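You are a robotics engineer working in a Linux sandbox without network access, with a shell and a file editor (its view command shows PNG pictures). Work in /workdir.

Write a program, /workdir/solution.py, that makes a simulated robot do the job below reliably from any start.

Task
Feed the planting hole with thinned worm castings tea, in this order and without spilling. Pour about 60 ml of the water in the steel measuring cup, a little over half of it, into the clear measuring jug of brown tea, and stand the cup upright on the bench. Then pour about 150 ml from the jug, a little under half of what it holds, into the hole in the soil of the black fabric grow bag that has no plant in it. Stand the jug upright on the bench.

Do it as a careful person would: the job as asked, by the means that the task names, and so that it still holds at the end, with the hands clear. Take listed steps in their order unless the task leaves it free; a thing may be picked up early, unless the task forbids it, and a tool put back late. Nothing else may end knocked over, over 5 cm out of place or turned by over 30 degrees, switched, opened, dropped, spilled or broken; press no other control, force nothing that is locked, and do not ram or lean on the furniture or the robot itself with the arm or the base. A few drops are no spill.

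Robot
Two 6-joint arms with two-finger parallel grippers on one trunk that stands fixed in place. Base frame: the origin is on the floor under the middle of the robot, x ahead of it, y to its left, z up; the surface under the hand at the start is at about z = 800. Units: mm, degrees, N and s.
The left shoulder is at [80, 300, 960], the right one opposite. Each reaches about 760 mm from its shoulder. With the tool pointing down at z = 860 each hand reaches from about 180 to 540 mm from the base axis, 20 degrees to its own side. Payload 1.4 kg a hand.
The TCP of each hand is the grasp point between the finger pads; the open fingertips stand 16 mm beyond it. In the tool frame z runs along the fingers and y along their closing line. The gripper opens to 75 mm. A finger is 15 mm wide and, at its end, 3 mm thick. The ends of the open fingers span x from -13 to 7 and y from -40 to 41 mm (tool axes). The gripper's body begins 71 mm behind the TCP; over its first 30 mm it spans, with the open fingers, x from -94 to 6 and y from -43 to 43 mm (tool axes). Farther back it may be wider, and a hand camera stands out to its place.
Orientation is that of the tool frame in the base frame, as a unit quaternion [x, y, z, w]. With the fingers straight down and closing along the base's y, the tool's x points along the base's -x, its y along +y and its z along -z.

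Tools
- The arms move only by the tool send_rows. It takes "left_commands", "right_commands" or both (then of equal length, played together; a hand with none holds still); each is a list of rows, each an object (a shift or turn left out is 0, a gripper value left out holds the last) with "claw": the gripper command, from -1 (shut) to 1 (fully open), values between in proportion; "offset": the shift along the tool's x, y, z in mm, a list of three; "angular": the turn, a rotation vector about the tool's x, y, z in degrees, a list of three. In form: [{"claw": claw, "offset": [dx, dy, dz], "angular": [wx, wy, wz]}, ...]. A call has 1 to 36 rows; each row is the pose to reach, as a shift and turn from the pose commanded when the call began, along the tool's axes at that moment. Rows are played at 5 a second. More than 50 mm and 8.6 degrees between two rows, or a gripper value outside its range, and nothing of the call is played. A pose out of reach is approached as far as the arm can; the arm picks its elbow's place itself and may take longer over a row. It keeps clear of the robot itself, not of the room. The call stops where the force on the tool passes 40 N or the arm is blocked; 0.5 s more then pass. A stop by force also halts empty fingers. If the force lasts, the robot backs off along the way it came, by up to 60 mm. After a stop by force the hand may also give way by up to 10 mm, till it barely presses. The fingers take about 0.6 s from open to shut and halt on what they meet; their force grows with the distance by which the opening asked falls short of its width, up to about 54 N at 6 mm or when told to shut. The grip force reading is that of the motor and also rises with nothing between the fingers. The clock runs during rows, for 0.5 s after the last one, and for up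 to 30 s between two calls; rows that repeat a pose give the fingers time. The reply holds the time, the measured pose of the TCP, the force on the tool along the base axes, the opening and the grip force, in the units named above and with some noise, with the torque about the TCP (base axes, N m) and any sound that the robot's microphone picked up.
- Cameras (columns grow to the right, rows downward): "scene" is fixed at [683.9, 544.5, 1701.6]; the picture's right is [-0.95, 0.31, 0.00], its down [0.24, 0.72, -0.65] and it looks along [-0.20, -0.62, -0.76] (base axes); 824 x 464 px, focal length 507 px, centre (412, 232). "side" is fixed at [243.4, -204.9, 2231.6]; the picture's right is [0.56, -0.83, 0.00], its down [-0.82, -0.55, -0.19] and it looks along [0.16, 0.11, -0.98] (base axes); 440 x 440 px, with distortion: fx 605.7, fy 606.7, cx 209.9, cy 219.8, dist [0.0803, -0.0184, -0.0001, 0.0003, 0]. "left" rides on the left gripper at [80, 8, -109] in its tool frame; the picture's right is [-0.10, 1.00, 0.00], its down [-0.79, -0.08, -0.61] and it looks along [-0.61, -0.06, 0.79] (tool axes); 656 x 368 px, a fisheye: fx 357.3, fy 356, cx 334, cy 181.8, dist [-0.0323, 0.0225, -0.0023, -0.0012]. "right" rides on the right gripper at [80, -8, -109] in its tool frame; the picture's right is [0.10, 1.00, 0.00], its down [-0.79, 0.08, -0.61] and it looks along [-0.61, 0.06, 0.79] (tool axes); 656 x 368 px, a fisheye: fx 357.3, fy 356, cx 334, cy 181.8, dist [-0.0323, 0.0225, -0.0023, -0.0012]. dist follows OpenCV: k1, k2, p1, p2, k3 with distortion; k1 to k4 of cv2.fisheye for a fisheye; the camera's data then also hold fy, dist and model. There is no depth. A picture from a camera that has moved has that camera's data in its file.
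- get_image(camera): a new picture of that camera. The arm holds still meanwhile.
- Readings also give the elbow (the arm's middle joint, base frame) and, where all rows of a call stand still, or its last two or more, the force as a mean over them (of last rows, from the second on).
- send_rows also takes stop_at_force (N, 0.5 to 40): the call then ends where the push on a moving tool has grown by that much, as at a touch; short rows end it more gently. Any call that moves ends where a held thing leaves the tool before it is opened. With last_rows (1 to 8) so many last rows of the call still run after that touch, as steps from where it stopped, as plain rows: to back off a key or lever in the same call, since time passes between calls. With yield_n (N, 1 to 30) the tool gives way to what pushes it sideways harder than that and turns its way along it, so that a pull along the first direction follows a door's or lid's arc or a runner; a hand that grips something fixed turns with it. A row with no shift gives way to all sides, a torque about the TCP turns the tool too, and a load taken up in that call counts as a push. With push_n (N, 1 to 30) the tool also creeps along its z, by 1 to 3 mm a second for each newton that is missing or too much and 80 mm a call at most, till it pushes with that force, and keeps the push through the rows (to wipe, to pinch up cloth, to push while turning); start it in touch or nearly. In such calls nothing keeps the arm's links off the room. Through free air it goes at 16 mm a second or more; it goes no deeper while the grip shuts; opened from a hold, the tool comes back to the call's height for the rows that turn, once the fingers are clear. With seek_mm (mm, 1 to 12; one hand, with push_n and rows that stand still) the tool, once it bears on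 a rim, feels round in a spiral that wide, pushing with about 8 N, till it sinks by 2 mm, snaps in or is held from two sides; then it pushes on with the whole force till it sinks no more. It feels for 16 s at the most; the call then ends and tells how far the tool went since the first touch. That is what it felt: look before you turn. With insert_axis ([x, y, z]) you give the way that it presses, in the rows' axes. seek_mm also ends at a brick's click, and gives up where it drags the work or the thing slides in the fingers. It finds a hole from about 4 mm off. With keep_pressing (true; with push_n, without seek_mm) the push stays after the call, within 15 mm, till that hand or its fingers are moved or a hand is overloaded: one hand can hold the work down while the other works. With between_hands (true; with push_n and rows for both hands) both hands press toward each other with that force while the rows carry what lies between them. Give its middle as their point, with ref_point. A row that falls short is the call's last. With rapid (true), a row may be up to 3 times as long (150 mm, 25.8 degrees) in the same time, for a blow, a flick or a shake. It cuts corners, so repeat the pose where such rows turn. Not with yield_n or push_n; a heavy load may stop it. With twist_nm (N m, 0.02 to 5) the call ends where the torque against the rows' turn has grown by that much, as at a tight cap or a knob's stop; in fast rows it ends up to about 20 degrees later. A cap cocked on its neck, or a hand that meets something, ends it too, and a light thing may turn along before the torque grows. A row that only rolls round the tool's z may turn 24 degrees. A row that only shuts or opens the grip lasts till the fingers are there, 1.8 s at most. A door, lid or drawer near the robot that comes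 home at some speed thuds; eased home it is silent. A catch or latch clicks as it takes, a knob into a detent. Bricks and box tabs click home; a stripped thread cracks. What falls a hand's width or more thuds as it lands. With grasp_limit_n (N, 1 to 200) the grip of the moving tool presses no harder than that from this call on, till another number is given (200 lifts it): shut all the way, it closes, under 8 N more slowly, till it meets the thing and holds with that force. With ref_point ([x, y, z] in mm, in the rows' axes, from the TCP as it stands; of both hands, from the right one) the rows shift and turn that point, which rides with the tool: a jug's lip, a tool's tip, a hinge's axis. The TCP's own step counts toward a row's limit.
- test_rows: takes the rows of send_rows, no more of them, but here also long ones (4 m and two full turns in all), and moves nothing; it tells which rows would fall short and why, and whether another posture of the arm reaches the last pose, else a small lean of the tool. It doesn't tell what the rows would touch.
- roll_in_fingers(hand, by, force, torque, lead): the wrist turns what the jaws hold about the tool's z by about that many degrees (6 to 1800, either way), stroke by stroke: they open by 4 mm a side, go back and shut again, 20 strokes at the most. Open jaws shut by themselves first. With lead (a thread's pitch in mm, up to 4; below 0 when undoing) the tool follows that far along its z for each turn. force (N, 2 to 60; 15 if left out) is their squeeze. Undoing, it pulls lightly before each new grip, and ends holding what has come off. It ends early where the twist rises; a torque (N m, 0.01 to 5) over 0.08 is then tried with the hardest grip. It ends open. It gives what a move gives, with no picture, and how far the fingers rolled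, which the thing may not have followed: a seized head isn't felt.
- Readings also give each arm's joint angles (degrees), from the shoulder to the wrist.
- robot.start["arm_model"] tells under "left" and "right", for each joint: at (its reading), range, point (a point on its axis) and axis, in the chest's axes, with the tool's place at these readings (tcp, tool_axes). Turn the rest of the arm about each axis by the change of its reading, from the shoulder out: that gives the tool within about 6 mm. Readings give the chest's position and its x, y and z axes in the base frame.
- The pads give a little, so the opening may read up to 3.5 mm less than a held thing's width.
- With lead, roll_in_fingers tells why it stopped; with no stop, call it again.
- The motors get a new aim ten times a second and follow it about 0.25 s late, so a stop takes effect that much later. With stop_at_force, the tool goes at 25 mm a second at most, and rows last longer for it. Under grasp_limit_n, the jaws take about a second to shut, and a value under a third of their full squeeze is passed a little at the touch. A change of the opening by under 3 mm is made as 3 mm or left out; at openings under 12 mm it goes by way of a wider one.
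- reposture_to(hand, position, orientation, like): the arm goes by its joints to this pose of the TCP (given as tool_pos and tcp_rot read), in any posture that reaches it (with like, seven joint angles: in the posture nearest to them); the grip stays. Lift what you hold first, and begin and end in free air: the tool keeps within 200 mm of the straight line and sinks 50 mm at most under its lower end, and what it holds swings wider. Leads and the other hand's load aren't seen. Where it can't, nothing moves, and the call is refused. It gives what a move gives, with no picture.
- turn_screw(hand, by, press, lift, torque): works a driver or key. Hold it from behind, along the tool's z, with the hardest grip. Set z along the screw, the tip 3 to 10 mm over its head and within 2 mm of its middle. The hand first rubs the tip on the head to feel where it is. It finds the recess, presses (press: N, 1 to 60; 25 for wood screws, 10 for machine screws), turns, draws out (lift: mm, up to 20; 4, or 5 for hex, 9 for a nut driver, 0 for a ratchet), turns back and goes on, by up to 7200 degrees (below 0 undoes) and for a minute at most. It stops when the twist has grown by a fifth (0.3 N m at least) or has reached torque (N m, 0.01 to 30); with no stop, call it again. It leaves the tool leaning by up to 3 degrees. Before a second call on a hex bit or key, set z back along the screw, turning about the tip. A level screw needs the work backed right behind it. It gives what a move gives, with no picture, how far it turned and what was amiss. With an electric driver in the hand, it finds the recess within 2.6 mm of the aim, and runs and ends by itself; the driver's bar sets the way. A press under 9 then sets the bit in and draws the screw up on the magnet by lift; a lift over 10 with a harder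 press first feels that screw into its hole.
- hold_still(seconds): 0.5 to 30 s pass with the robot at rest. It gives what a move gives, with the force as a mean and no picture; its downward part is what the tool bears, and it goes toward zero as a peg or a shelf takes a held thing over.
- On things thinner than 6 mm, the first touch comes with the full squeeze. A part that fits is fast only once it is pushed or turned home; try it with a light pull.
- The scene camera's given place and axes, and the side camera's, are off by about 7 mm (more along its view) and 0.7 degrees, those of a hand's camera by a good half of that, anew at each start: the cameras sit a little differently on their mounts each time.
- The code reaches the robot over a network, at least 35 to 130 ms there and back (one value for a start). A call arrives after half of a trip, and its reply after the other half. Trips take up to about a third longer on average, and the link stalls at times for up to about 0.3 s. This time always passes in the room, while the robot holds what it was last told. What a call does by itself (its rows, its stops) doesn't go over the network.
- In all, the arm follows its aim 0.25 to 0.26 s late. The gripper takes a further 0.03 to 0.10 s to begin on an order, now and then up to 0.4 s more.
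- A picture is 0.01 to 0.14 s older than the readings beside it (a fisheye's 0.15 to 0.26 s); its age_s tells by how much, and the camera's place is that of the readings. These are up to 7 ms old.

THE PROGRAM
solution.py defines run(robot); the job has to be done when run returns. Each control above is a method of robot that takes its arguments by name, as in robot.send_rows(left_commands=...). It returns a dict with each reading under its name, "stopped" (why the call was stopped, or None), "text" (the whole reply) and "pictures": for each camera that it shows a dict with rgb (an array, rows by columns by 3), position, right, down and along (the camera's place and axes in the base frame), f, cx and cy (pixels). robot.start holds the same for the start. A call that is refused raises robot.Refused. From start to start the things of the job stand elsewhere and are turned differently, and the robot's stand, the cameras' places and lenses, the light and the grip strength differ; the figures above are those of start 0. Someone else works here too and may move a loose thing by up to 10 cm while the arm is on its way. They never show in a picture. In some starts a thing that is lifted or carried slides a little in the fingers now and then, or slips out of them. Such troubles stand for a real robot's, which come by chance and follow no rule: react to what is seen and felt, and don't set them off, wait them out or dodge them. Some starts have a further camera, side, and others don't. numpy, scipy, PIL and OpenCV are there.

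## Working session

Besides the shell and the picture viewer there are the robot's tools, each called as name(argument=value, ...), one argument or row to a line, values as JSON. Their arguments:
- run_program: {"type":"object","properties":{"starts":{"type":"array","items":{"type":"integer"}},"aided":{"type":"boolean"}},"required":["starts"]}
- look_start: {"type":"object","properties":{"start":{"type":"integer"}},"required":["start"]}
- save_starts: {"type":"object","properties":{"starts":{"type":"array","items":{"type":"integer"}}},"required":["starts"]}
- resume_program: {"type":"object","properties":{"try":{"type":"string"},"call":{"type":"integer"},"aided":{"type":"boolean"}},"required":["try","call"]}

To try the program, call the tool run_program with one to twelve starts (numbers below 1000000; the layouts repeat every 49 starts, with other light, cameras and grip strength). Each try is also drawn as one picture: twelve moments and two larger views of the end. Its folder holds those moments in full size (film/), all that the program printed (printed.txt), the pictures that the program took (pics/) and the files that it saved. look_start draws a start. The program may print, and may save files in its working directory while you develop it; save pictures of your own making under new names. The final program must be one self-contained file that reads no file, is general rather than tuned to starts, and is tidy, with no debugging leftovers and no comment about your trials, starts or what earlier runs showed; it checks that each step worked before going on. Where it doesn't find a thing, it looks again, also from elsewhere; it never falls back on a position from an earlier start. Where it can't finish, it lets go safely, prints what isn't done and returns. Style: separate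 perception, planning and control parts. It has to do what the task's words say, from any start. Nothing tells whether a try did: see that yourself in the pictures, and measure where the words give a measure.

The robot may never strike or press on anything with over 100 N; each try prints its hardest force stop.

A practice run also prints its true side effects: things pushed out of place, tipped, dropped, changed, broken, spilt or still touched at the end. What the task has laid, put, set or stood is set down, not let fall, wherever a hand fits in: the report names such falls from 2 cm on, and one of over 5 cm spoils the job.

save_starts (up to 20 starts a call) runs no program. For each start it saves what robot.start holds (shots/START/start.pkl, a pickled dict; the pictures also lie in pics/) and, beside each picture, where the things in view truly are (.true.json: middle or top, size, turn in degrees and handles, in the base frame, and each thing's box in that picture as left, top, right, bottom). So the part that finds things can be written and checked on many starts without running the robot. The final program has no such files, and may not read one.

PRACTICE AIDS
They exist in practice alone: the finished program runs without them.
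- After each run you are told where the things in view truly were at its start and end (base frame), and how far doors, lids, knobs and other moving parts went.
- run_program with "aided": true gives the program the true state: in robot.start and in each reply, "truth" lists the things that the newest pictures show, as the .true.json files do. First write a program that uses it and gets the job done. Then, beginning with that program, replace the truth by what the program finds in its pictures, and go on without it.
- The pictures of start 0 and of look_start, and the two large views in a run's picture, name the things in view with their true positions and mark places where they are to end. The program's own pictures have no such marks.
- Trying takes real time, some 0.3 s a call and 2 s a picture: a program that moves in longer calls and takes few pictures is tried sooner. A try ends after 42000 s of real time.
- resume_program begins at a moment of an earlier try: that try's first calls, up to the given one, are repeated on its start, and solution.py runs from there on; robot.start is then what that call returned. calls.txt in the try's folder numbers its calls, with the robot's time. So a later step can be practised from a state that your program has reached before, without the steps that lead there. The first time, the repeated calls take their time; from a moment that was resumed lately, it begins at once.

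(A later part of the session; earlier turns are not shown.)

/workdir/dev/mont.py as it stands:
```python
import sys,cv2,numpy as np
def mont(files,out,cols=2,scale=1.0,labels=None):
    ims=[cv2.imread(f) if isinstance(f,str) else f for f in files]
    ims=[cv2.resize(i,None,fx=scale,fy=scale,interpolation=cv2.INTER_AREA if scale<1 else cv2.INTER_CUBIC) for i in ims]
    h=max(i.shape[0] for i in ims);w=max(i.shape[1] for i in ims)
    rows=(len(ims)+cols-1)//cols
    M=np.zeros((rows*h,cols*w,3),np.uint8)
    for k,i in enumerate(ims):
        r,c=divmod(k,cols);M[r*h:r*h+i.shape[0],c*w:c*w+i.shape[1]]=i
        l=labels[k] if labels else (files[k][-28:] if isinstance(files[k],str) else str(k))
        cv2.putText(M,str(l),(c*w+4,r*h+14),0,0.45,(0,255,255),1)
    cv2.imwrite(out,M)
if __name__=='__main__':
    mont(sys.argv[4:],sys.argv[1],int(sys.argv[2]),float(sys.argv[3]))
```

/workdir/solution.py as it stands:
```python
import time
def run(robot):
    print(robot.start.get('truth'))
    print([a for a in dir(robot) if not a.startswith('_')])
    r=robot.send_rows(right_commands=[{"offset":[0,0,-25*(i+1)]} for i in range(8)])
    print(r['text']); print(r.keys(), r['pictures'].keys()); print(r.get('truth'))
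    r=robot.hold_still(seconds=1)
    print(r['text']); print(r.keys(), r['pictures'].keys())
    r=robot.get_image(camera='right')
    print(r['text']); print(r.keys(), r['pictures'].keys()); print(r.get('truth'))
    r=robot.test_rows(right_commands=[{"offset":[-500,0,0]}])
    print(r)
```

```bash
cd /workdir; ls -R runs/004_start0 | head -50; cut -c1-400 runs/004_start0/printed.txt | head -70; cat runs/004_start0/calls.txt
```

```text
runs/004_start0:
calls.txt
film
film.png
pics
printed.txt
solution.py

runs/004_start0/film:
00_0s.png
01_0s.png
02_0s.png
03_0s.png
04_0s.png
05_0s.png
06_4s.png
07_4s.png
08_4s.png
09_4s.png
10_4s.png
11_4s.png

runs/004_start0/pics:
000_left.json
000_left.png
000_right.json
000_right.png
000_scene.json
000_scene.png
000_side.json
000_side.png
003_right.json
003_right.png
[{'name': 'measuring cup', 'centre': [426.0, -239.0, 826.0], 'size': [165.0, 78.0, 52.0], 'yaw': 121.0, 'tilt': 0, 'foot_top_z': [800.0, 852.0], 'handles': [[401.0, -197.0, 850.0]]}, {'name': 'measuring jug', 'centre': [655.0, -226.0, 872.0], 'size': [173.0, 120.0, 145.0], 'yaw': -83.0, 'tilt': 0, 'foot_top_z': [800.0, 945.0], 'handles': [[664.0, -305.0, 880.0]]}, {'name': 'potting bench', 'top': 
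['Refused', 'start']
time: 1.6
left_tool_pos: [305.6, 297.5, 884.7]
left_tcp_rot: [0.005, 1.0, -0.005, 0.001]
left_force: [1.0, -0.1, -0.2]
left_moment: [0.01, 0.04, -0.01]
left_opening: 75.0
left_grip_force: 0.0
left_joint angles: [0.3, 7.9, 0.0, 118.3, 53.7, 89.4, -0.3]
left_elbow: [115.8, 299.9, 1221.1]
right_tool_pos: [394.3, -302.1, 1004.7]
right_tcp_rot: [0.002, 1.0, 0.003, -0.008]
right_force: [-3.8, 0.4, -3.2]
right_moment: [-0.01, -0.03, -0.04]
right_opening: 75.0
right_grip_force: 0.2
right_joint angles: [-0.5, 25.6, 0.0, 67.6, 87.7, 89.6, -0.3]
right_elbow: [194.0, -301.1, 1197.9]
right hand out of reach, approached as far as the arm can: row 5 (row 5: joint 4 at its end (1 is at the shoulder); short by 4.0 mm and 0.0 degrees)
right joints allow a turn about the tool's z of: [120.0, -120.0]
chest position: [-0.0, 0.1, 960.0]
chest axes: [[1.0, 0.0, 0.0], [0.0, 1.0, 0.0], [0.0, 0.0, 1.0]]
dict_keys(['stopped', 'text', 'time', 'left_tool_pos', 'left_tcp_rot', 'left_force', 'left_moment', 'left_opening', 'left_grip_force', 'left_joint angles', 'left_elbow', 'right_tool_pos', 'right_tcp_rot', 'right_force', 'right_moment', 'right_opening', 'right_grip_force', 'right_joint angles', 'right_elbow', 'right hand out of reach, approached as far as the arm can', "right joints allow a turn ab
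[{'name': 'measuring cup', 'centre': [426.0, -239.0, 826.0], 'size': [165.0, 78.0, 52.0], 'yaw': 121.0, 'tilt': 0, 'foot_top_z': [800.0, 852.0], 'handles': [[401.0, -197.0, 850.0]]}, {'name': 'measuring jug', 'centre': [655.0, -226.0, 872.0], 'size': [173.0, 120.0, 145.0], 'yaw': -83.0, 'tilt': 0, 'foot_top_z': [800.0, 945.0], 'handles': [[664.0, -305.0, 880.0]]}, {'name': 'potting bench', 'top': 
time: 3.2
left_tool_pos: [305.6, 297.5, 884.7]
left_tcp_rot: [0.005, 1.0, -0.005, 0.001]
left_force: [0.3, 0.1, 0.3]
left_mean force: [0.03, -0.09, -0.01]
left_moment: [0.0, 0.01, 0.01]
left_opening: 75.0
left_grip_force: 0.0
left_joint angles: [0.3, 7.9, 0.0, 118.3, 53.7, 89.4, -0.3]
left_elbow: [115.8, 299.9, 1221.1]
right_tool_pos: [394.4, -301.8, 1004.7]
right_tcp_rot: [0.002, 1.0, 0.003, -0.007]
right_force: [-2.3, -0.7, -2.7]
right_mean force: [-3.25, 0.21, -1.98]
right_moment: [0.02, 0.01, -0.04]
right_opening: 75.0
right_grip_force: 0.1
right_joint angles: [-0.5, 25.6, 0.0, 67.6, 87.6, 89.6, -0.3]
right_elbow: [194.0, -301.1, 1197.9]
chest position: [-0.0, 0.1, 960.0]
chest axes: [[1.0, 0.0, 0.0], [0.0, 1.0, 0.0], [0.0, 0.0, 1.0]]
dict_keys(['stopped', 'text', 'time', 'left_tool_pos', 'left_tcp_rot', 'left_force', 'left_mean force', 'left_moment', 'left_opening', 'left_grip_force', 'left_joint angles', 'left_elbow', 'right_tool_pos', 'right_tcp_rot', 'right_force', 'right_mean force', 'right_moment', 'right_opening', 'right_grip_force', 'right_joint angles', 'right_elbow', 'chest position', 'chest axes', 'truth', 'pictures'
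taken
dict_keys(['stopped', 'text', 'taken', 'truth', 'pictures']) dict_keys(['right'])
[{'name': 'measuring cup', 'centre': [426.0, -239.0, 826.0], 'size': [165.0, 78.0, 52.0], 'yaw': 121.0, 'tilt': 0, 'foot_top_z': [800.0, 852.0], 'handles': [[401.0, -197.0, 850.0]]}, {'name': 'measuring jug', 'centre': [655.0, -226.0, 872.0], 'size': [173.0, 120.0, 145.0], 'yaw': -83.0, 'tilt': 0, 'foot_top_z': [800.0, 945.0], 'handles': [[664.0, -305.0, 880.0]]}, {'name': 'potting bench', 'top': 
{'stopped': None, 'text': 'right hand would fall short: row 1 (row 1: joint 4 at its end (1 is at the shoulder); short by 491.0 mm and 0.0 degrees; no clear posture reaches the last pose from here)', 'right hand would fall short': 'row 1 (row 1: joint 4 at its end (1 is at the shoulder); short by 491.0 mm and 0.0 degrees; no clear posture reaches the last pose from here)', 'truth': [{'name': 'meas
1 1.6 s send_rows
2 3.2 s hold_still
3 3.4 s get_image
4 3.5 s test_rows
```

View /workdir/runs/004_start0/film.png

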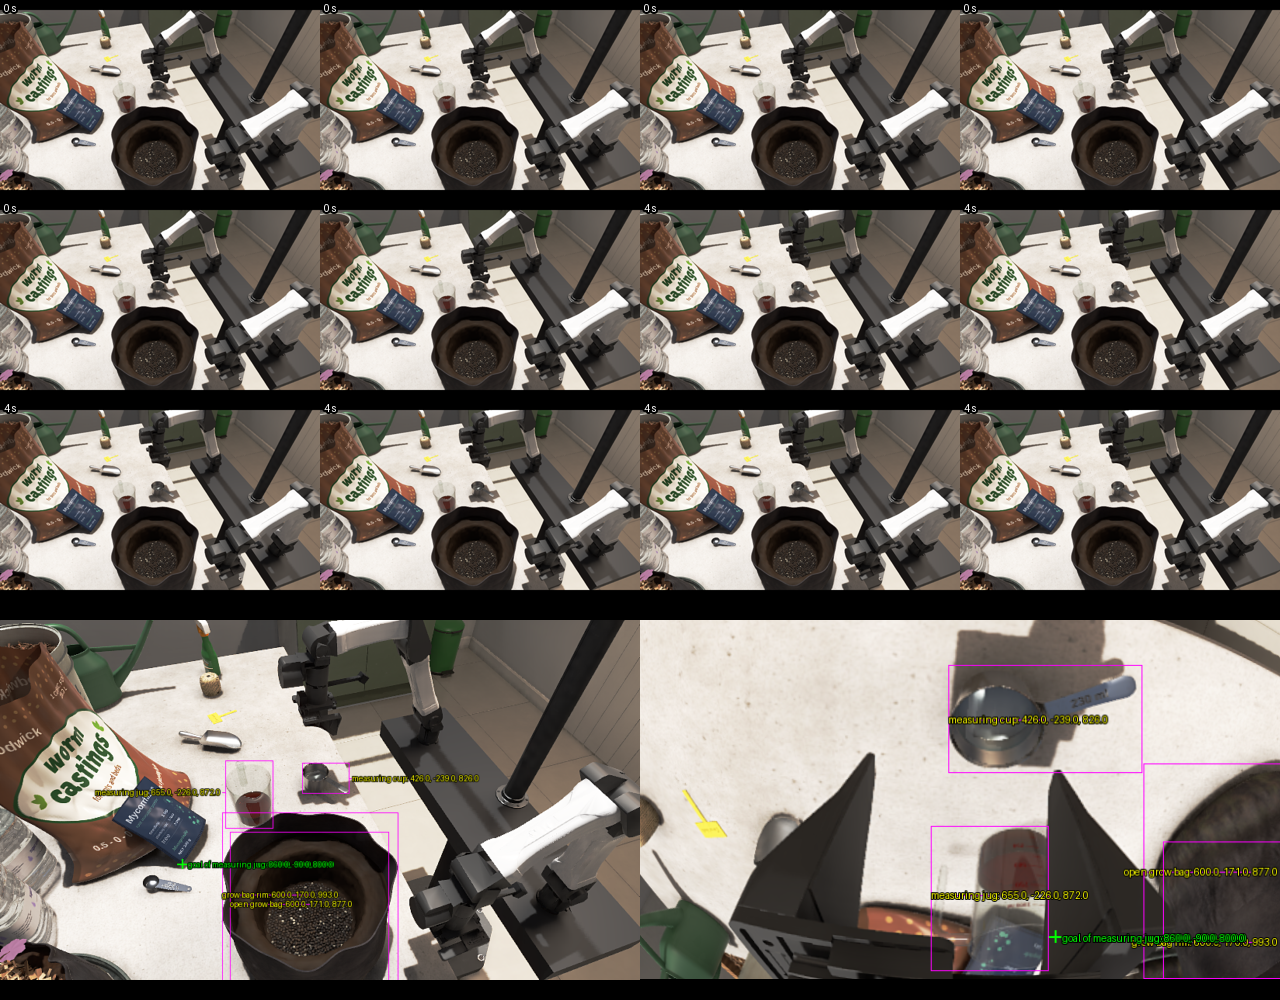

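```bash
cd /workdir; cat > dev/lib0.py <<'E'
import numpy as np, cv2, pickle
from scipy.spatial.transform import Rotation as Rot
def pose(R=None,p=(0,0,0)):
    T=np.eye(4); T[:3,3]=p
    if R is not None: T[:3,:3]=R
    return T
def rot(axis,deg):
    v=np.eye(3)['xyz'.index(axis)] if isinstance(axis,str) else np.asarray(axis,float)/np.linalg.norm(axis)
    return pose(cv2.Rodrigues(v*np.radians(deg))[0])
def shift(*p):
    return pose(None,p[0] if len(p)==1 else p)
def inv(T):
    return pose(T[:3,:3].T,-T[:3,:3].T@T[:3,3])
def apply(T,P): return np.asarray(P,float)@T[:3,:3].T+T[:3,3]
def unit(v): v=np.asarray(v,float); return v/np.linalg.norm(v)
# joints: yaw, shoulder, elbow, wrist pitch, wrist yaw, roll (right-hand signs)
L1,L2,BEND,L3,L4,OFF=264.,252.3,13.75,75.,164.5,44.
LO=np.array([-148,-88,2,-88,-88,-118.]);HI=np.array([148,118,175,88,88,118.])
def base(side): return np.array([60.,300. if side=='left' else -300.,960.])
def frames(side,q):
    T=shift(base(side))@rot('z',q[0])@shift(20,0,0)@rot('y',q[1]);F=[T]
    T=T@shift(0,0,L1)@rot('y',q[2]-BEND);F.append(T)
    T=T@shift(0,0,L2)@rot('y',q[3]+BEND);F.append(T)
    T=T@shift(0,0,L3)@rot('x',q[4]);F.append(T)
    T=T@rot('z',q[5])@shift(OFF,0,L4);F.append(T)
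    return F
def fk(side,q): return frames(side,q)[-1]
def ik(side,T):
    T=np.asarray(T);R=T[...,:3,:3];W=T[...,:3,3]-R@np.array([OFF,0,L4])-base(side)
    a=np.arctan2(W[...,1],W[...,0]);c,s=np.cos(a),np.sin(a);z0=0*a
    e=np.stack([c,s,z0],-1);n=np.stack([-s,c,z0],-1)
    z=R[...,2];zn=(z*n).sum(-1)
    q4=-np.arcsin(np.clip(zn,-1,1));pit=np.arctan2((z*e).sum(-1),z[...,2])
    pit=np.where(pit<-0.5,pit+2*np.pi,pit)
    xw=e*np.cos(pit)[...,None]+np.stack([z0,z0,-np.sin(pit)],-1)
    q5=np.arctan2(-(xw*R[...,1]).sum(-1),(xw*R[...,0]).sum(-1))
    r=np.hypot(W[...,0],W[...,1])-20-L3*np.sin(pit);h=W[...,2]-L3*np.cos(pit)
    d=np.hypot(r,h);ce=(d*d-L1*L1-L2*L2)/(2*L1*L2)
    el=np.arccos(np.clip(ce,-1,1));q1=np.arctan2(r,h)-np.arctan2(L2*np.sin(el),L1+L2*np.cos(el))
    q=np.degrees(np.stack([a,q1,el,pit-q1-el,q4,q5],-1));q[...,2]+=BEND;q[...,3]-=BEND
    m=np.minimum(q-LO,HI-q).min(-1)
    m=np.minimum(m,(L1+L2-d)/2)
    return q,m
def qread(side,j):
    s=1 if side=='right' else -1
    return np.array([s*j[0],j[1],j[3],j[4],s*(j[5]-90),s*j[6]])
def cam_in_tool(side):
    s=1 if side=='right' else -1
    al=unit([-0.61,0.06*s,0.79]);ri=unit([0.1*s,1,0]);ri=unit(ri-al*(ri@al))
    return pose(np.stack([ri,np.cross(al,ri),al],1),[80,-8*s,-109])
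class Cam:
    def __init__(s,d,T=None):
        s.d=d;s.rgb=d.get('rgb')
        R=np.stack([d['right'],d['down'],d['along']],1);u,_,v=np.linalg.svd(R)
        s.T=pose(u@v,d['position']) if T is None else T
        s.K=np.array([[d['f'],0,d['cx']],[0,d.get('fy',d['f']),d['cy']],[0,0,1.]])
        s.fish=d.get('model')=='fisheye';s.dist=np.array(d.get('dist',[0,0,0,0,0]),float)
    def proj_c(s,X):
        X=np.asarray(X,float);r=np.hypot(X[...,0],X[...,1])+1e-9;k=s.dist
        if s.fish:
            t=np.arctan2(r,X[...,2]);t2=t*t;g=t*(1+t2*(k[0]+t2*(k[1]+t2*(k[2]+t2*k[3]))))/r
            x,y=X[...,0]*g,X[...,1]*g
        else:
            x,y=X[...,0]/X[...,2],X[...,1]/X[...,2];r2=x*x+y*y;g=1+r2*(k[0]+r2*(k[1]+r2*k[4]))
            x,y=x*g+2*k[2]*x*y+k[3]*(r2+2*x*x),y*g+k[2]*(r2+2*y*y)+2*k[3]*x*y
        return np.stack([x*s.K[0,0]+s.K[0,2],y*s.K[1,1]+s.K[1,2]],-1)
    def proj(s,P): return s.proj_c(apply(inv(s.T),P))
    def rays(s,uv):
        uv=np.asarray(uv,float).reshape(-1,1,2)
        n=(cv2.fisheye.undistortPoints(uv,s.K,s.dist[:4]) if s.fish else cv2.undistortPoints(uv,s.K,s.dist)).reshape(-1,2)
        v=np.c_[n,np.ones(len(n))];v/=np.linalg.norm(v,axis=1)[:,None]
        return v@s.T[:3,:3].T
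    def onz(s,uv,z):
        v=s.rays(uv);o=s.T[:3,3];return o+v*((z-o[2])/v[:,2])[:,None]
class Bot:
    def __init__(s,robot): s.r=robot;s.st=robot.start;s.log=[]
    def T(s,h): return pose(Rot.from_quat(s.st[h+'_tcp_rot']).as_matrix(),s.st[h+'_tool_pos'])
    def q(s,h): return qread(h,s.st[h+'_joint angles'])
    def play(s,h,Ts,claw=None,**kw):
        for i in range(0,len(Ts),36):
            T0=inv(s.T(h) if i==0 else Ts[i-1]);rows=[]
            for T in Ts[i:i+36]:
                D=T0@T;row={'offset':D[:3,3].tolist(),'angular':Rot.from_matrix(D[:3,:3]).as_rotvec(degrees=True).tolist()}
                if claw is not None: row['claw']=claw
                rows.append(row)
            s.st=s.r.send_rows(**{h+'_commands':rows},**kw)
            ex=[k for k in s.st if 'reach' in k or 'sound' in k or 'short' in k]
            if s.st['stopped'] or ex: print('  !!',s.st['stopped'],[(k,s.st[k]) for k in ex])
            if s.st['stopped']: break
        return s.st
    def timed(s,f,mm,deg):
        u=np.linspace(0,1,41);Ts=[f(x) for x in u]
        c=[max(np.linalg.norm(a[:3,3]-b[:3,3])/mm,np.degrees(Rot.from_matrix(a[:3,:3].T@b[:3,:3]).magnitude())/deg) for a,b in zip(Ts,Ts[1:])]
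        c=np.r_[0,np.cumsum(c)]+u*1e-6;n=int(np.ceil(c[-1]*1.5))+1
        t=np.arange(1,n+1)/n;t=t*t*(3-2*t)
        return [f(x) for x in np.interp(t*c[-1],c,u)]
    def movej(s,h,T,mm=40,deg=7,**kw):
        q0=ik(h,s.T(h))[0];q1,m=ik(h,T)
        if m<0: print('  unreachable',q1.round(),m)
        return s.play(h,s.timed(lambda u:fk(h,q0+(q1-q0)*u),mm,deg),**kw)
    def movel(s,h,T,mm=30,deg=6,about=(0,0,0),**kw):
        A=s.T(h)@shift(about);B=T@shift(about);w=Rot.from_matrix(A[:3,:3].T@B[:3,:3]).as_rotvec()
        return s.play(h,s.timed(lambda u:pose(A[:3,:3]@cv2.Rodrigues(w*u)[0],A[:3,3]*(1-u)+B[:3,3]*u)@shift(-np.array(about,float)),mm,deg),**kw)
    def wait(s,t=.5): s.st=s.r.hold_still(seconds=t); return s.st
    def claw(s,h,c,n=5,**kw): s.st=s.r.send_rows(**{h+'_commands':[{'claw':c}]*n},**kw); return s.st
    def pic(s,c,tag=''):
        r=s.r.get_image(camera=c);d=dict(r['pictures'][c])
        s.log.append(dict(tag=tag,cam=c,pic=d,st={k:v for k,v in s.st.items() if k not in('pictures','text')},truth=r.get('truth')))
        return Cam(d)
    def save(s): pickle.dump(s.log,open('log.pkl','wb'))
    def truth(s,name):
        for t in s.st.get('truth',[]):
            if t['name']==name: return t
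def look_pose(h,eye,target,min_m=4):
    """tool pose with the camera at eye looking at target; best roll"""
    al=unit(np.array(target,float)-eye);best=None
    x=unit(np.cross(al,[0.01,0.02,1]))
    for r in range(0,360,10):
        C=pose(np.stack([x,np.cross(al,x),al],1),eye)@rot('z',r);T=C@inv(cam_in_tool(h))
        q,m=ik(h,T)
        low=min(apply(T,[[0,40,16],[0,-40,16],[-94,43,-71],[-94,-43,-71],[-90,0,-180]])[:,2])
        sc=min(m,15)-abs(q[5])/30-(100 if low<870 else 0)
        if best is None or sc>best[0]: best=(sc,T,m,low)
    return best[1:]
def cup_frame(t): return shift(t['centre'][0],t['centre'][1],800)@rot('z',t['yaw'])@shift(-43.5,0,0)
def jug_frame(t): return shift(t['centre'][0],t['centre'][1],800)@rot('z',t['yaw'])@shift(-17,0,0)
E
cat > /tmp/t.py <<'E'
import sys;sys.path.insert(0,'dev')
from lib0 import *
import json
for s in [0,15,9,3]:
    d=pickle.load(open(f'shots/{s}/start.pkl','rb'))
    for h in ('left','right'):
        T=pose(Rot.from_quat(d[h+'_tcp_rot']).as_matrix(),d[h+'_tool_pos']);q=qread(h,d[h+'_joint angles'])
        print(s,h,(inv(T)@fk(h,q))[:3,3].round(1),(ik(h,T)[0]-q).round(2),q.round(), (inv(T)@Cam(d['pictures'][h]).T)[:3].round(3).tolist())
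print(cam_in_tool('right').round(3))
E
python3 /tmp/t.py; python3 dev/mont.py /tmp/m.png 2 1 shots/{4,6,13,42}/pics/000_right.png  shots/{9,15}/pics/000_left.png
```

```text
0 left [-0.3 -0.2 -0.9] [ 0.02  0.11  0.1  -0.12 -0.04 -0.01] [ -0.   8. 118.  54.   0.   0.] [[-0.097, -0.786, -0.61, 81.182], [0.995, -0.076, -0.06, 7.312], [0.0, -0.613, 0.79, -109.565]]
0 right [-0.3  0.2 -0.9] [ 0.    0.09  0.09 -0.07  0.06  0.01] [-0. 27. 93. 60. -0. -0.] [[0.099, -0.787, -0.609, 79.42], [0.995, 0.077, 0.063, -6.9], [-0.002, -0.612, 0.791, -109.042]]
15 left [ 0.1  0.  -0.9] [-0.04 -0.01  0.23 -0.19 -0.04  0.03] [36.  1. 91. 88. -0. 36.] [[-0.098, -0.786, -0.61, 81.293], [0.995, -0.079, -0.058, 7.102], [-0.002, -0.613, 0.79, -109.586]]
15 right [ 0.1 -0.2 -0.7] [ 0.03  0.04  0.11 -0.17  0.01  0.05] [ 0. 27. 93. 60.  0. -0.] [[0.097, -0.787, -0.61, 79.556], [0.995, 0.076, 0.061, -7.122], [-0.001, -0.613, 0.79, -109.144]]
9 left [-0.1  0.1 -0.9] [-0.01 -0.1   0.37 -0.32  0.04  0.03] [-0. 52. 50. 78.  0. -0.] [[-0.097, -0.788, -0.608, 80.862], [0.995, -0.077, -0.058, 7.402], [-0.001, -0.611, 0.792, -109.784]]
9 right [ 0.1 -0.  -0.9] [-0.02  0.1   0.07 -0.15 -0.06 -0.02] [-0. 27. 94. 60.  0. -0.] [[0.099, -0.787, -0.609, 79.219], [0.995, 0.079, 0.06, -6.757], [0.001, -0.612, 0.791, -109.403]]
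3 left [ 0.2  0.1 -0.8] [-0.02  0.05  0.12 -0.22  0.05  0.05] [ 16.   7. 119.  53.  -0.  16.] [[-0.097, -0.788, -0.607, 80.814], [0.995, -0.077, -0.059, 7.165], [-0.0, -0.61, 0.792, -109.73]]
3 right [-0.3 -0.  -0.6] [-0.03 -0.08  0.27 -0.24 -0.06 -0.  ] [ 0. 27. 93. 60.  0. -0.] [[0.097, -0.789, -0.607, 79.195], [0.995, 0.077, 0.059, -6.658], [0.0, -0.61, 0.793, -109.296]]
[[ 9.90e-02 -7.86e-01 -6.10e-01  8.00e+01]
 [ 9.95e-01  7.90e-02  6.00e-02 -8.00e+00]
 [ 1.00e-03 -6.13e-01  7.90e-01 -1.09e+02]
 [ 0.00e+00  0.00e+00  0.00e+00  1.00e+00]]
```

View /tmp/m.png

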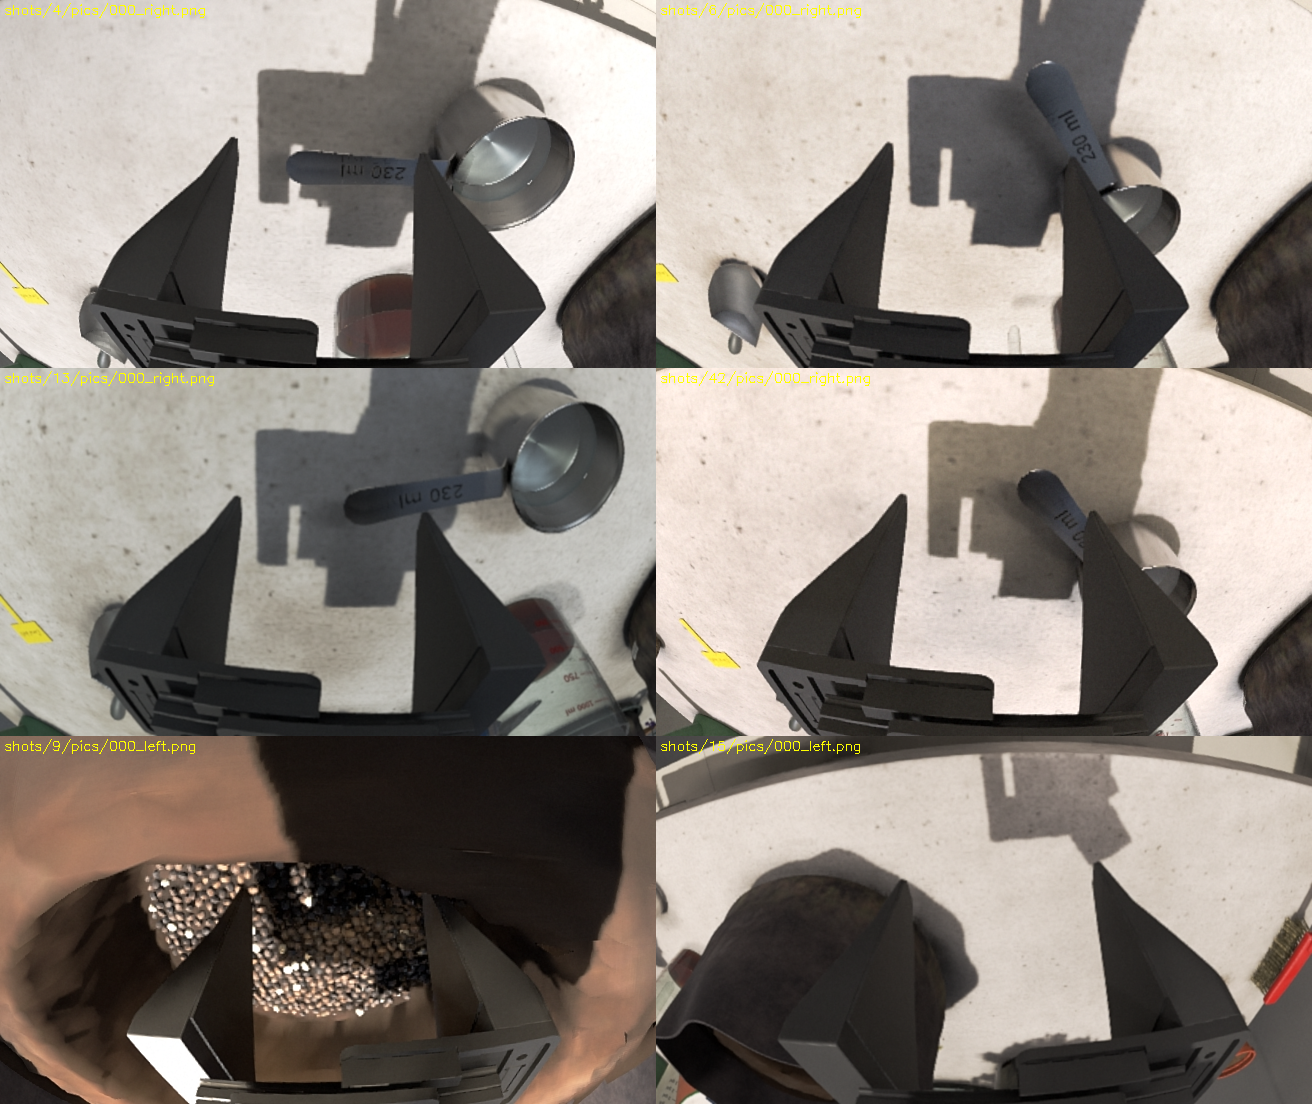

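```bash
cd /workdir; sed -i 's/75.,164.5,44./75.,165.3,44./' dev/lib0.py; cat > dev/e1.py <<'E'
def run(robot):
    b=Bot(robot)
    C=cup_frame(b.truth('measuring cup'));J=jug_frame(b.truth('measuring jug'))
    c=C[:3,3]+[0,0,30];j=J[:3,3]+[0,0,70]
    h='right'
    b.movel(h,shift(0,0,100)@b.T(h))
    views=[(j,150,35,330),(j,180,30,300),(j,210,30,300),(j,240,25,300),(j,210,50,300),(j,180,65,300),(j,180,85,330),(j,240,65,300),
      (c,180,85,260),(c,180,60,240),(c,240,60,240),(c,270,45,240),(c,0,60,280),(c,90,60,260),(c+[100,0,0],180,85,450),(c+[100,0,0],180,65,450)]
    for t,az,el,d in views:
        eye=t+d*np.array([np.cos(np.radians(az))*np.cos(np.radians(el)),np.sin(np.radians(az))*np.cos(np.radians(el)),np.sin(np.radians(el))])
        best=None
        for r in range(0,360,10):
            al=unit(t-eye);x=unit(np.cross(al,[0.01,0.02,1]))
            T=pose(np.stack([x,np.cross(al,x),al],1),eye)@rot('z',r)@rot('x',-12)@inv(cam_in_tool(h))
            q,m=ik(h,T)
            low=min(apply(T,[[0,40,16],[0,-40,16],[-94,43,-71],[-94,-43,-71],[-90,0,-180]])[:,2])
            sc=min(m,8)-abs(q[5])/30-(100 if low<(965 if t is j and el>40 else 880) else 0)
            if best is None or sc>best[0]: best=(sc,T,m,low,q)
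        print(az,el,d,best[0],best[2],best[3],best[4].round())
        if best[2]<2 or best[0]<-20: continue
        b.movej(h,best[1]);b.wait(.6);b.pic(h,f'{az} {el} {d}')
    b.save()
E
cat dev/lib0.py dev/e1.py > solution.py
cat > /tmp/t.py <<'E'
exec(open('solution.py').read())
import json
class Fake:
    def __init__(s,n):
        s.start=pickle.load(open(f'shots/{n}/start.pkl','rb'));s.start['truth']=json.load(open(f'shots/{n}/pics/000_scene.true.json'))['things']
    def send_rows(s,**k): return s.start
    def hold_still(s,**k): return s.start
    def get_image(s,**k): return s.start
run(Fake(20))
E
python3 /tmp/t.py; rm log.pkl
```

```text
150 35 330 5.913631824445398 12.658435015958915 988.2967188833472 [31. 32. 58. 75. 26. 63.]
180 30 300 7.95582845472239 45.0402376932801 936.5530730694942 [34. 19. 93. 43. 35. -1.]
210 30 300 7.984110748658698 41.57813759913274 941.2057713689206 [ -5.  20.  89.  46. -31.   0.]
240 25 300 6.271029472696025 18.068835867192476 941.806318347011 [ -9.  38.  60.  70. -38. -52.]
210 50 300 7.096209193764022 10.108203293922614 989.1821211364103 [ 16.  38.  47.  78.   5. -27.]
180 65 300 5.995574872431206 11.22269955085224 988.1778876920008 [ 35.  43.  50.  77.  38. -60.]
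180 85 330 -1.762216068611989 1.908536216491413 1046.4510715928739 [  29.   43.   35.   86.   26. -110.]
240 65 300 5.231847562191515 13.093678412616015 999.5086160602252 [ 19.  36.  50.  75.  10. -83.]
180 85 260 6.268540084727184 10.404940602168324 936.5613237653359 [ 41.  27.  85.  78.  26. -52.]
180 60 240 7.948100070465623 20.576471582213642 903.1504359179859 [33. 22. 92. 67. 20.  2.]
240 60 240 7.735126109032505 8.477370964956648 893.2941843918506 [ -6.  36.  80.  80. -32.   8.]
270 45 240 5.884005345299743 11.22517929890455 896.1368664062808 [  5.  29.  82.  77. -21. -63.]
0 60 280 -12.708568029433561 -8.783531801312094 941.6600943507922 [  27.   39.   58.   97.    9. -118.]
90 60 260 5.061490838347716 10.173963044163443 905.9281060287057 [ 54.  33.  92.  78.  43. -88.]
180 85 450 -3.250157861301619 0.6201447993141898 1126.321413108336 [  33.   14.   61.   87.   25. -116.]
180 65 450 5.525236117193662 12.04512710643398 1084.0068543818684 [ 53.  -3.  96.  76.  45. -74.]
```

run_program(
  starts=[20],
  aided=true,
)

```text
start 20: the program ran to its end; ended at 63 s after 40 calls; force stops 0; side effects: none; picture: runs/005_start20/film.png
truly, at the start (base frame, mm): measuring cup middle [382.0, -230.0, 826.0], turned -104.0 degrees; measuring jug middle [590.0, -189.0, 872.0], turned -80.0 degrees; potting bench top [810.0, -40.0, 800.0], turned -90.0 degrees; open grow bag middle [550.0, 221.0, 877.0], turned -90.0 degrees; grow bag rim middle [550.0, 220.0, 993.0]; potting scoop middle [685.0, -520.0, 821.0], turned -28.0 degrees; plant label middle [620.0, -665.0, 801.0], turned -75.0 degrees; mycorrhizae pouch middle [809.0, -122.0, 854.0], turned -121.0 degrees
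truly, at the end (base frame, mm): measuring cup middle [382.0, -230.0, 826.0], turned -104.0 degrees; measuring jug middle [590.0, -189.0, 872.0], turned -80.0 degrees; potting bench top [810.0, -40.0, 800.0], turned -90.0 degrees; open grow bag middle [550.0, 221.0, 877.0], turned -90.0 degrees; grow bag rim middle [550.0, 220.0, 993.0]
150 35 330 5.913631824445398 12.658435015958915 988.2967188833472 [31. 32. 58. 75. 26. 63.]
180 30 300 7.95582845472239 45.0402376932801 936.5530730694942 [34. 19. 93. 43. 35. -1.]
210 30 300 7.984110748658698 41.57813759913274 941.2057713689206 [ -5.  20.  89.  46. -31.   0.]
240 25 300 6.271029472696025 18.068835867192476 941.806318347011 [ -9.  38.  60.  70. -38. -52.]
210 50 300 7.096209193764022 10.108203293922614 989.1821211364103 [ 16.  38.  47.  78.   5. -27.]
180 65 300 5.995574872431206 11.22269955085224 988.1778876920008 [ 35.  43.  50.  77.  38. -60.]
180 85 330 -1.762216068611989 1.908536216491413 1046.4510715928739 [  29.   43.   35.   86.   26. -110.]
240 65 300 5.231847562191515 13.093678412616015 999.5086160602252 [ 19.  36.  50.  75.  10. -83.]
180 85 260 6.268540084727184 10.404940602168324 936.5613237653359 [ 41.  27.  85.  78.  26. -52.]
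180 60 240 7.948100070465623 20.576471582213642 903.1504359179859 [33. 22. 92. 67. 20.  2.]
240 60 240 7.735126109032505 8.477370964956648 893.2941843918506 [ -6.  36.  80.  80. -32.   8.]
270 45 240 5.884005345299743 11.22517929890455 896.1368664062808 [  5.  29.  82.  77. -21. -63.]
0 60 280 -12.708568029433561 -8.783531801312094 941.6600943507922 [  27.   39.   58.   97.    9. -118.]
90 60 260 5.061490838347716 10.173963044163443 905.9281060287057 [ 54.  33.  92.  78.  43. -88.]
180 85 450 -3.250157861301619 0.6201447993141898 1126.321413108336 [  33.   14.   61.   87.   25. -116.]
180 65 450 5.525236117193662 12.04512710643398 1084.0068543818684 [ 53.  -3.  96.  76.  45. -74.]
```

```bash
cd /workdir; ls runs/005_start20; cat > /tmp/t.py <<'E'
exec(open('dev/lib0.py').read())
import sys;sys.path.insert(0,'dev')
from mont import mont
L=pickle.load(open('runs/005_start20/log.pkl','rb'))
ims=[];labs=[]
def circ(r,z): a=np.radians(np.arange(0,360,15));return np.c_[r*np.cos(a),r*np.sin(a),0*a+z]
for e in L:
    c=Cam(e['pic']);im=cv2.cvtColor(c.rgb,cv2.COLOR_RGB2BGR)
    C=cup_frame(dict(centre=[382,-230],yaw=-104));J=jug_frame(dict(centre=[590,-189],yaw=-80))
    for P in (apply(C,circ(39,52)),apply(J,circ(60,145))):
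        for u in c.proj(P): cv2.circle(im,tuple(u.round().astype(int).tolist()),1,(0,255,0),-1)
    ims.append(im);labs.append(e['tag'])
mont(ims[:6],'/tmp/m.png',2,1.4,labs);mont(ims[7:],'/tmp/m2.png',2,1.4,labs[7:])
E
python3 /tmp/t.py
```

```text
calls.txt
film
film.png
log.pkl
pics
printed.txt
solution.py
```

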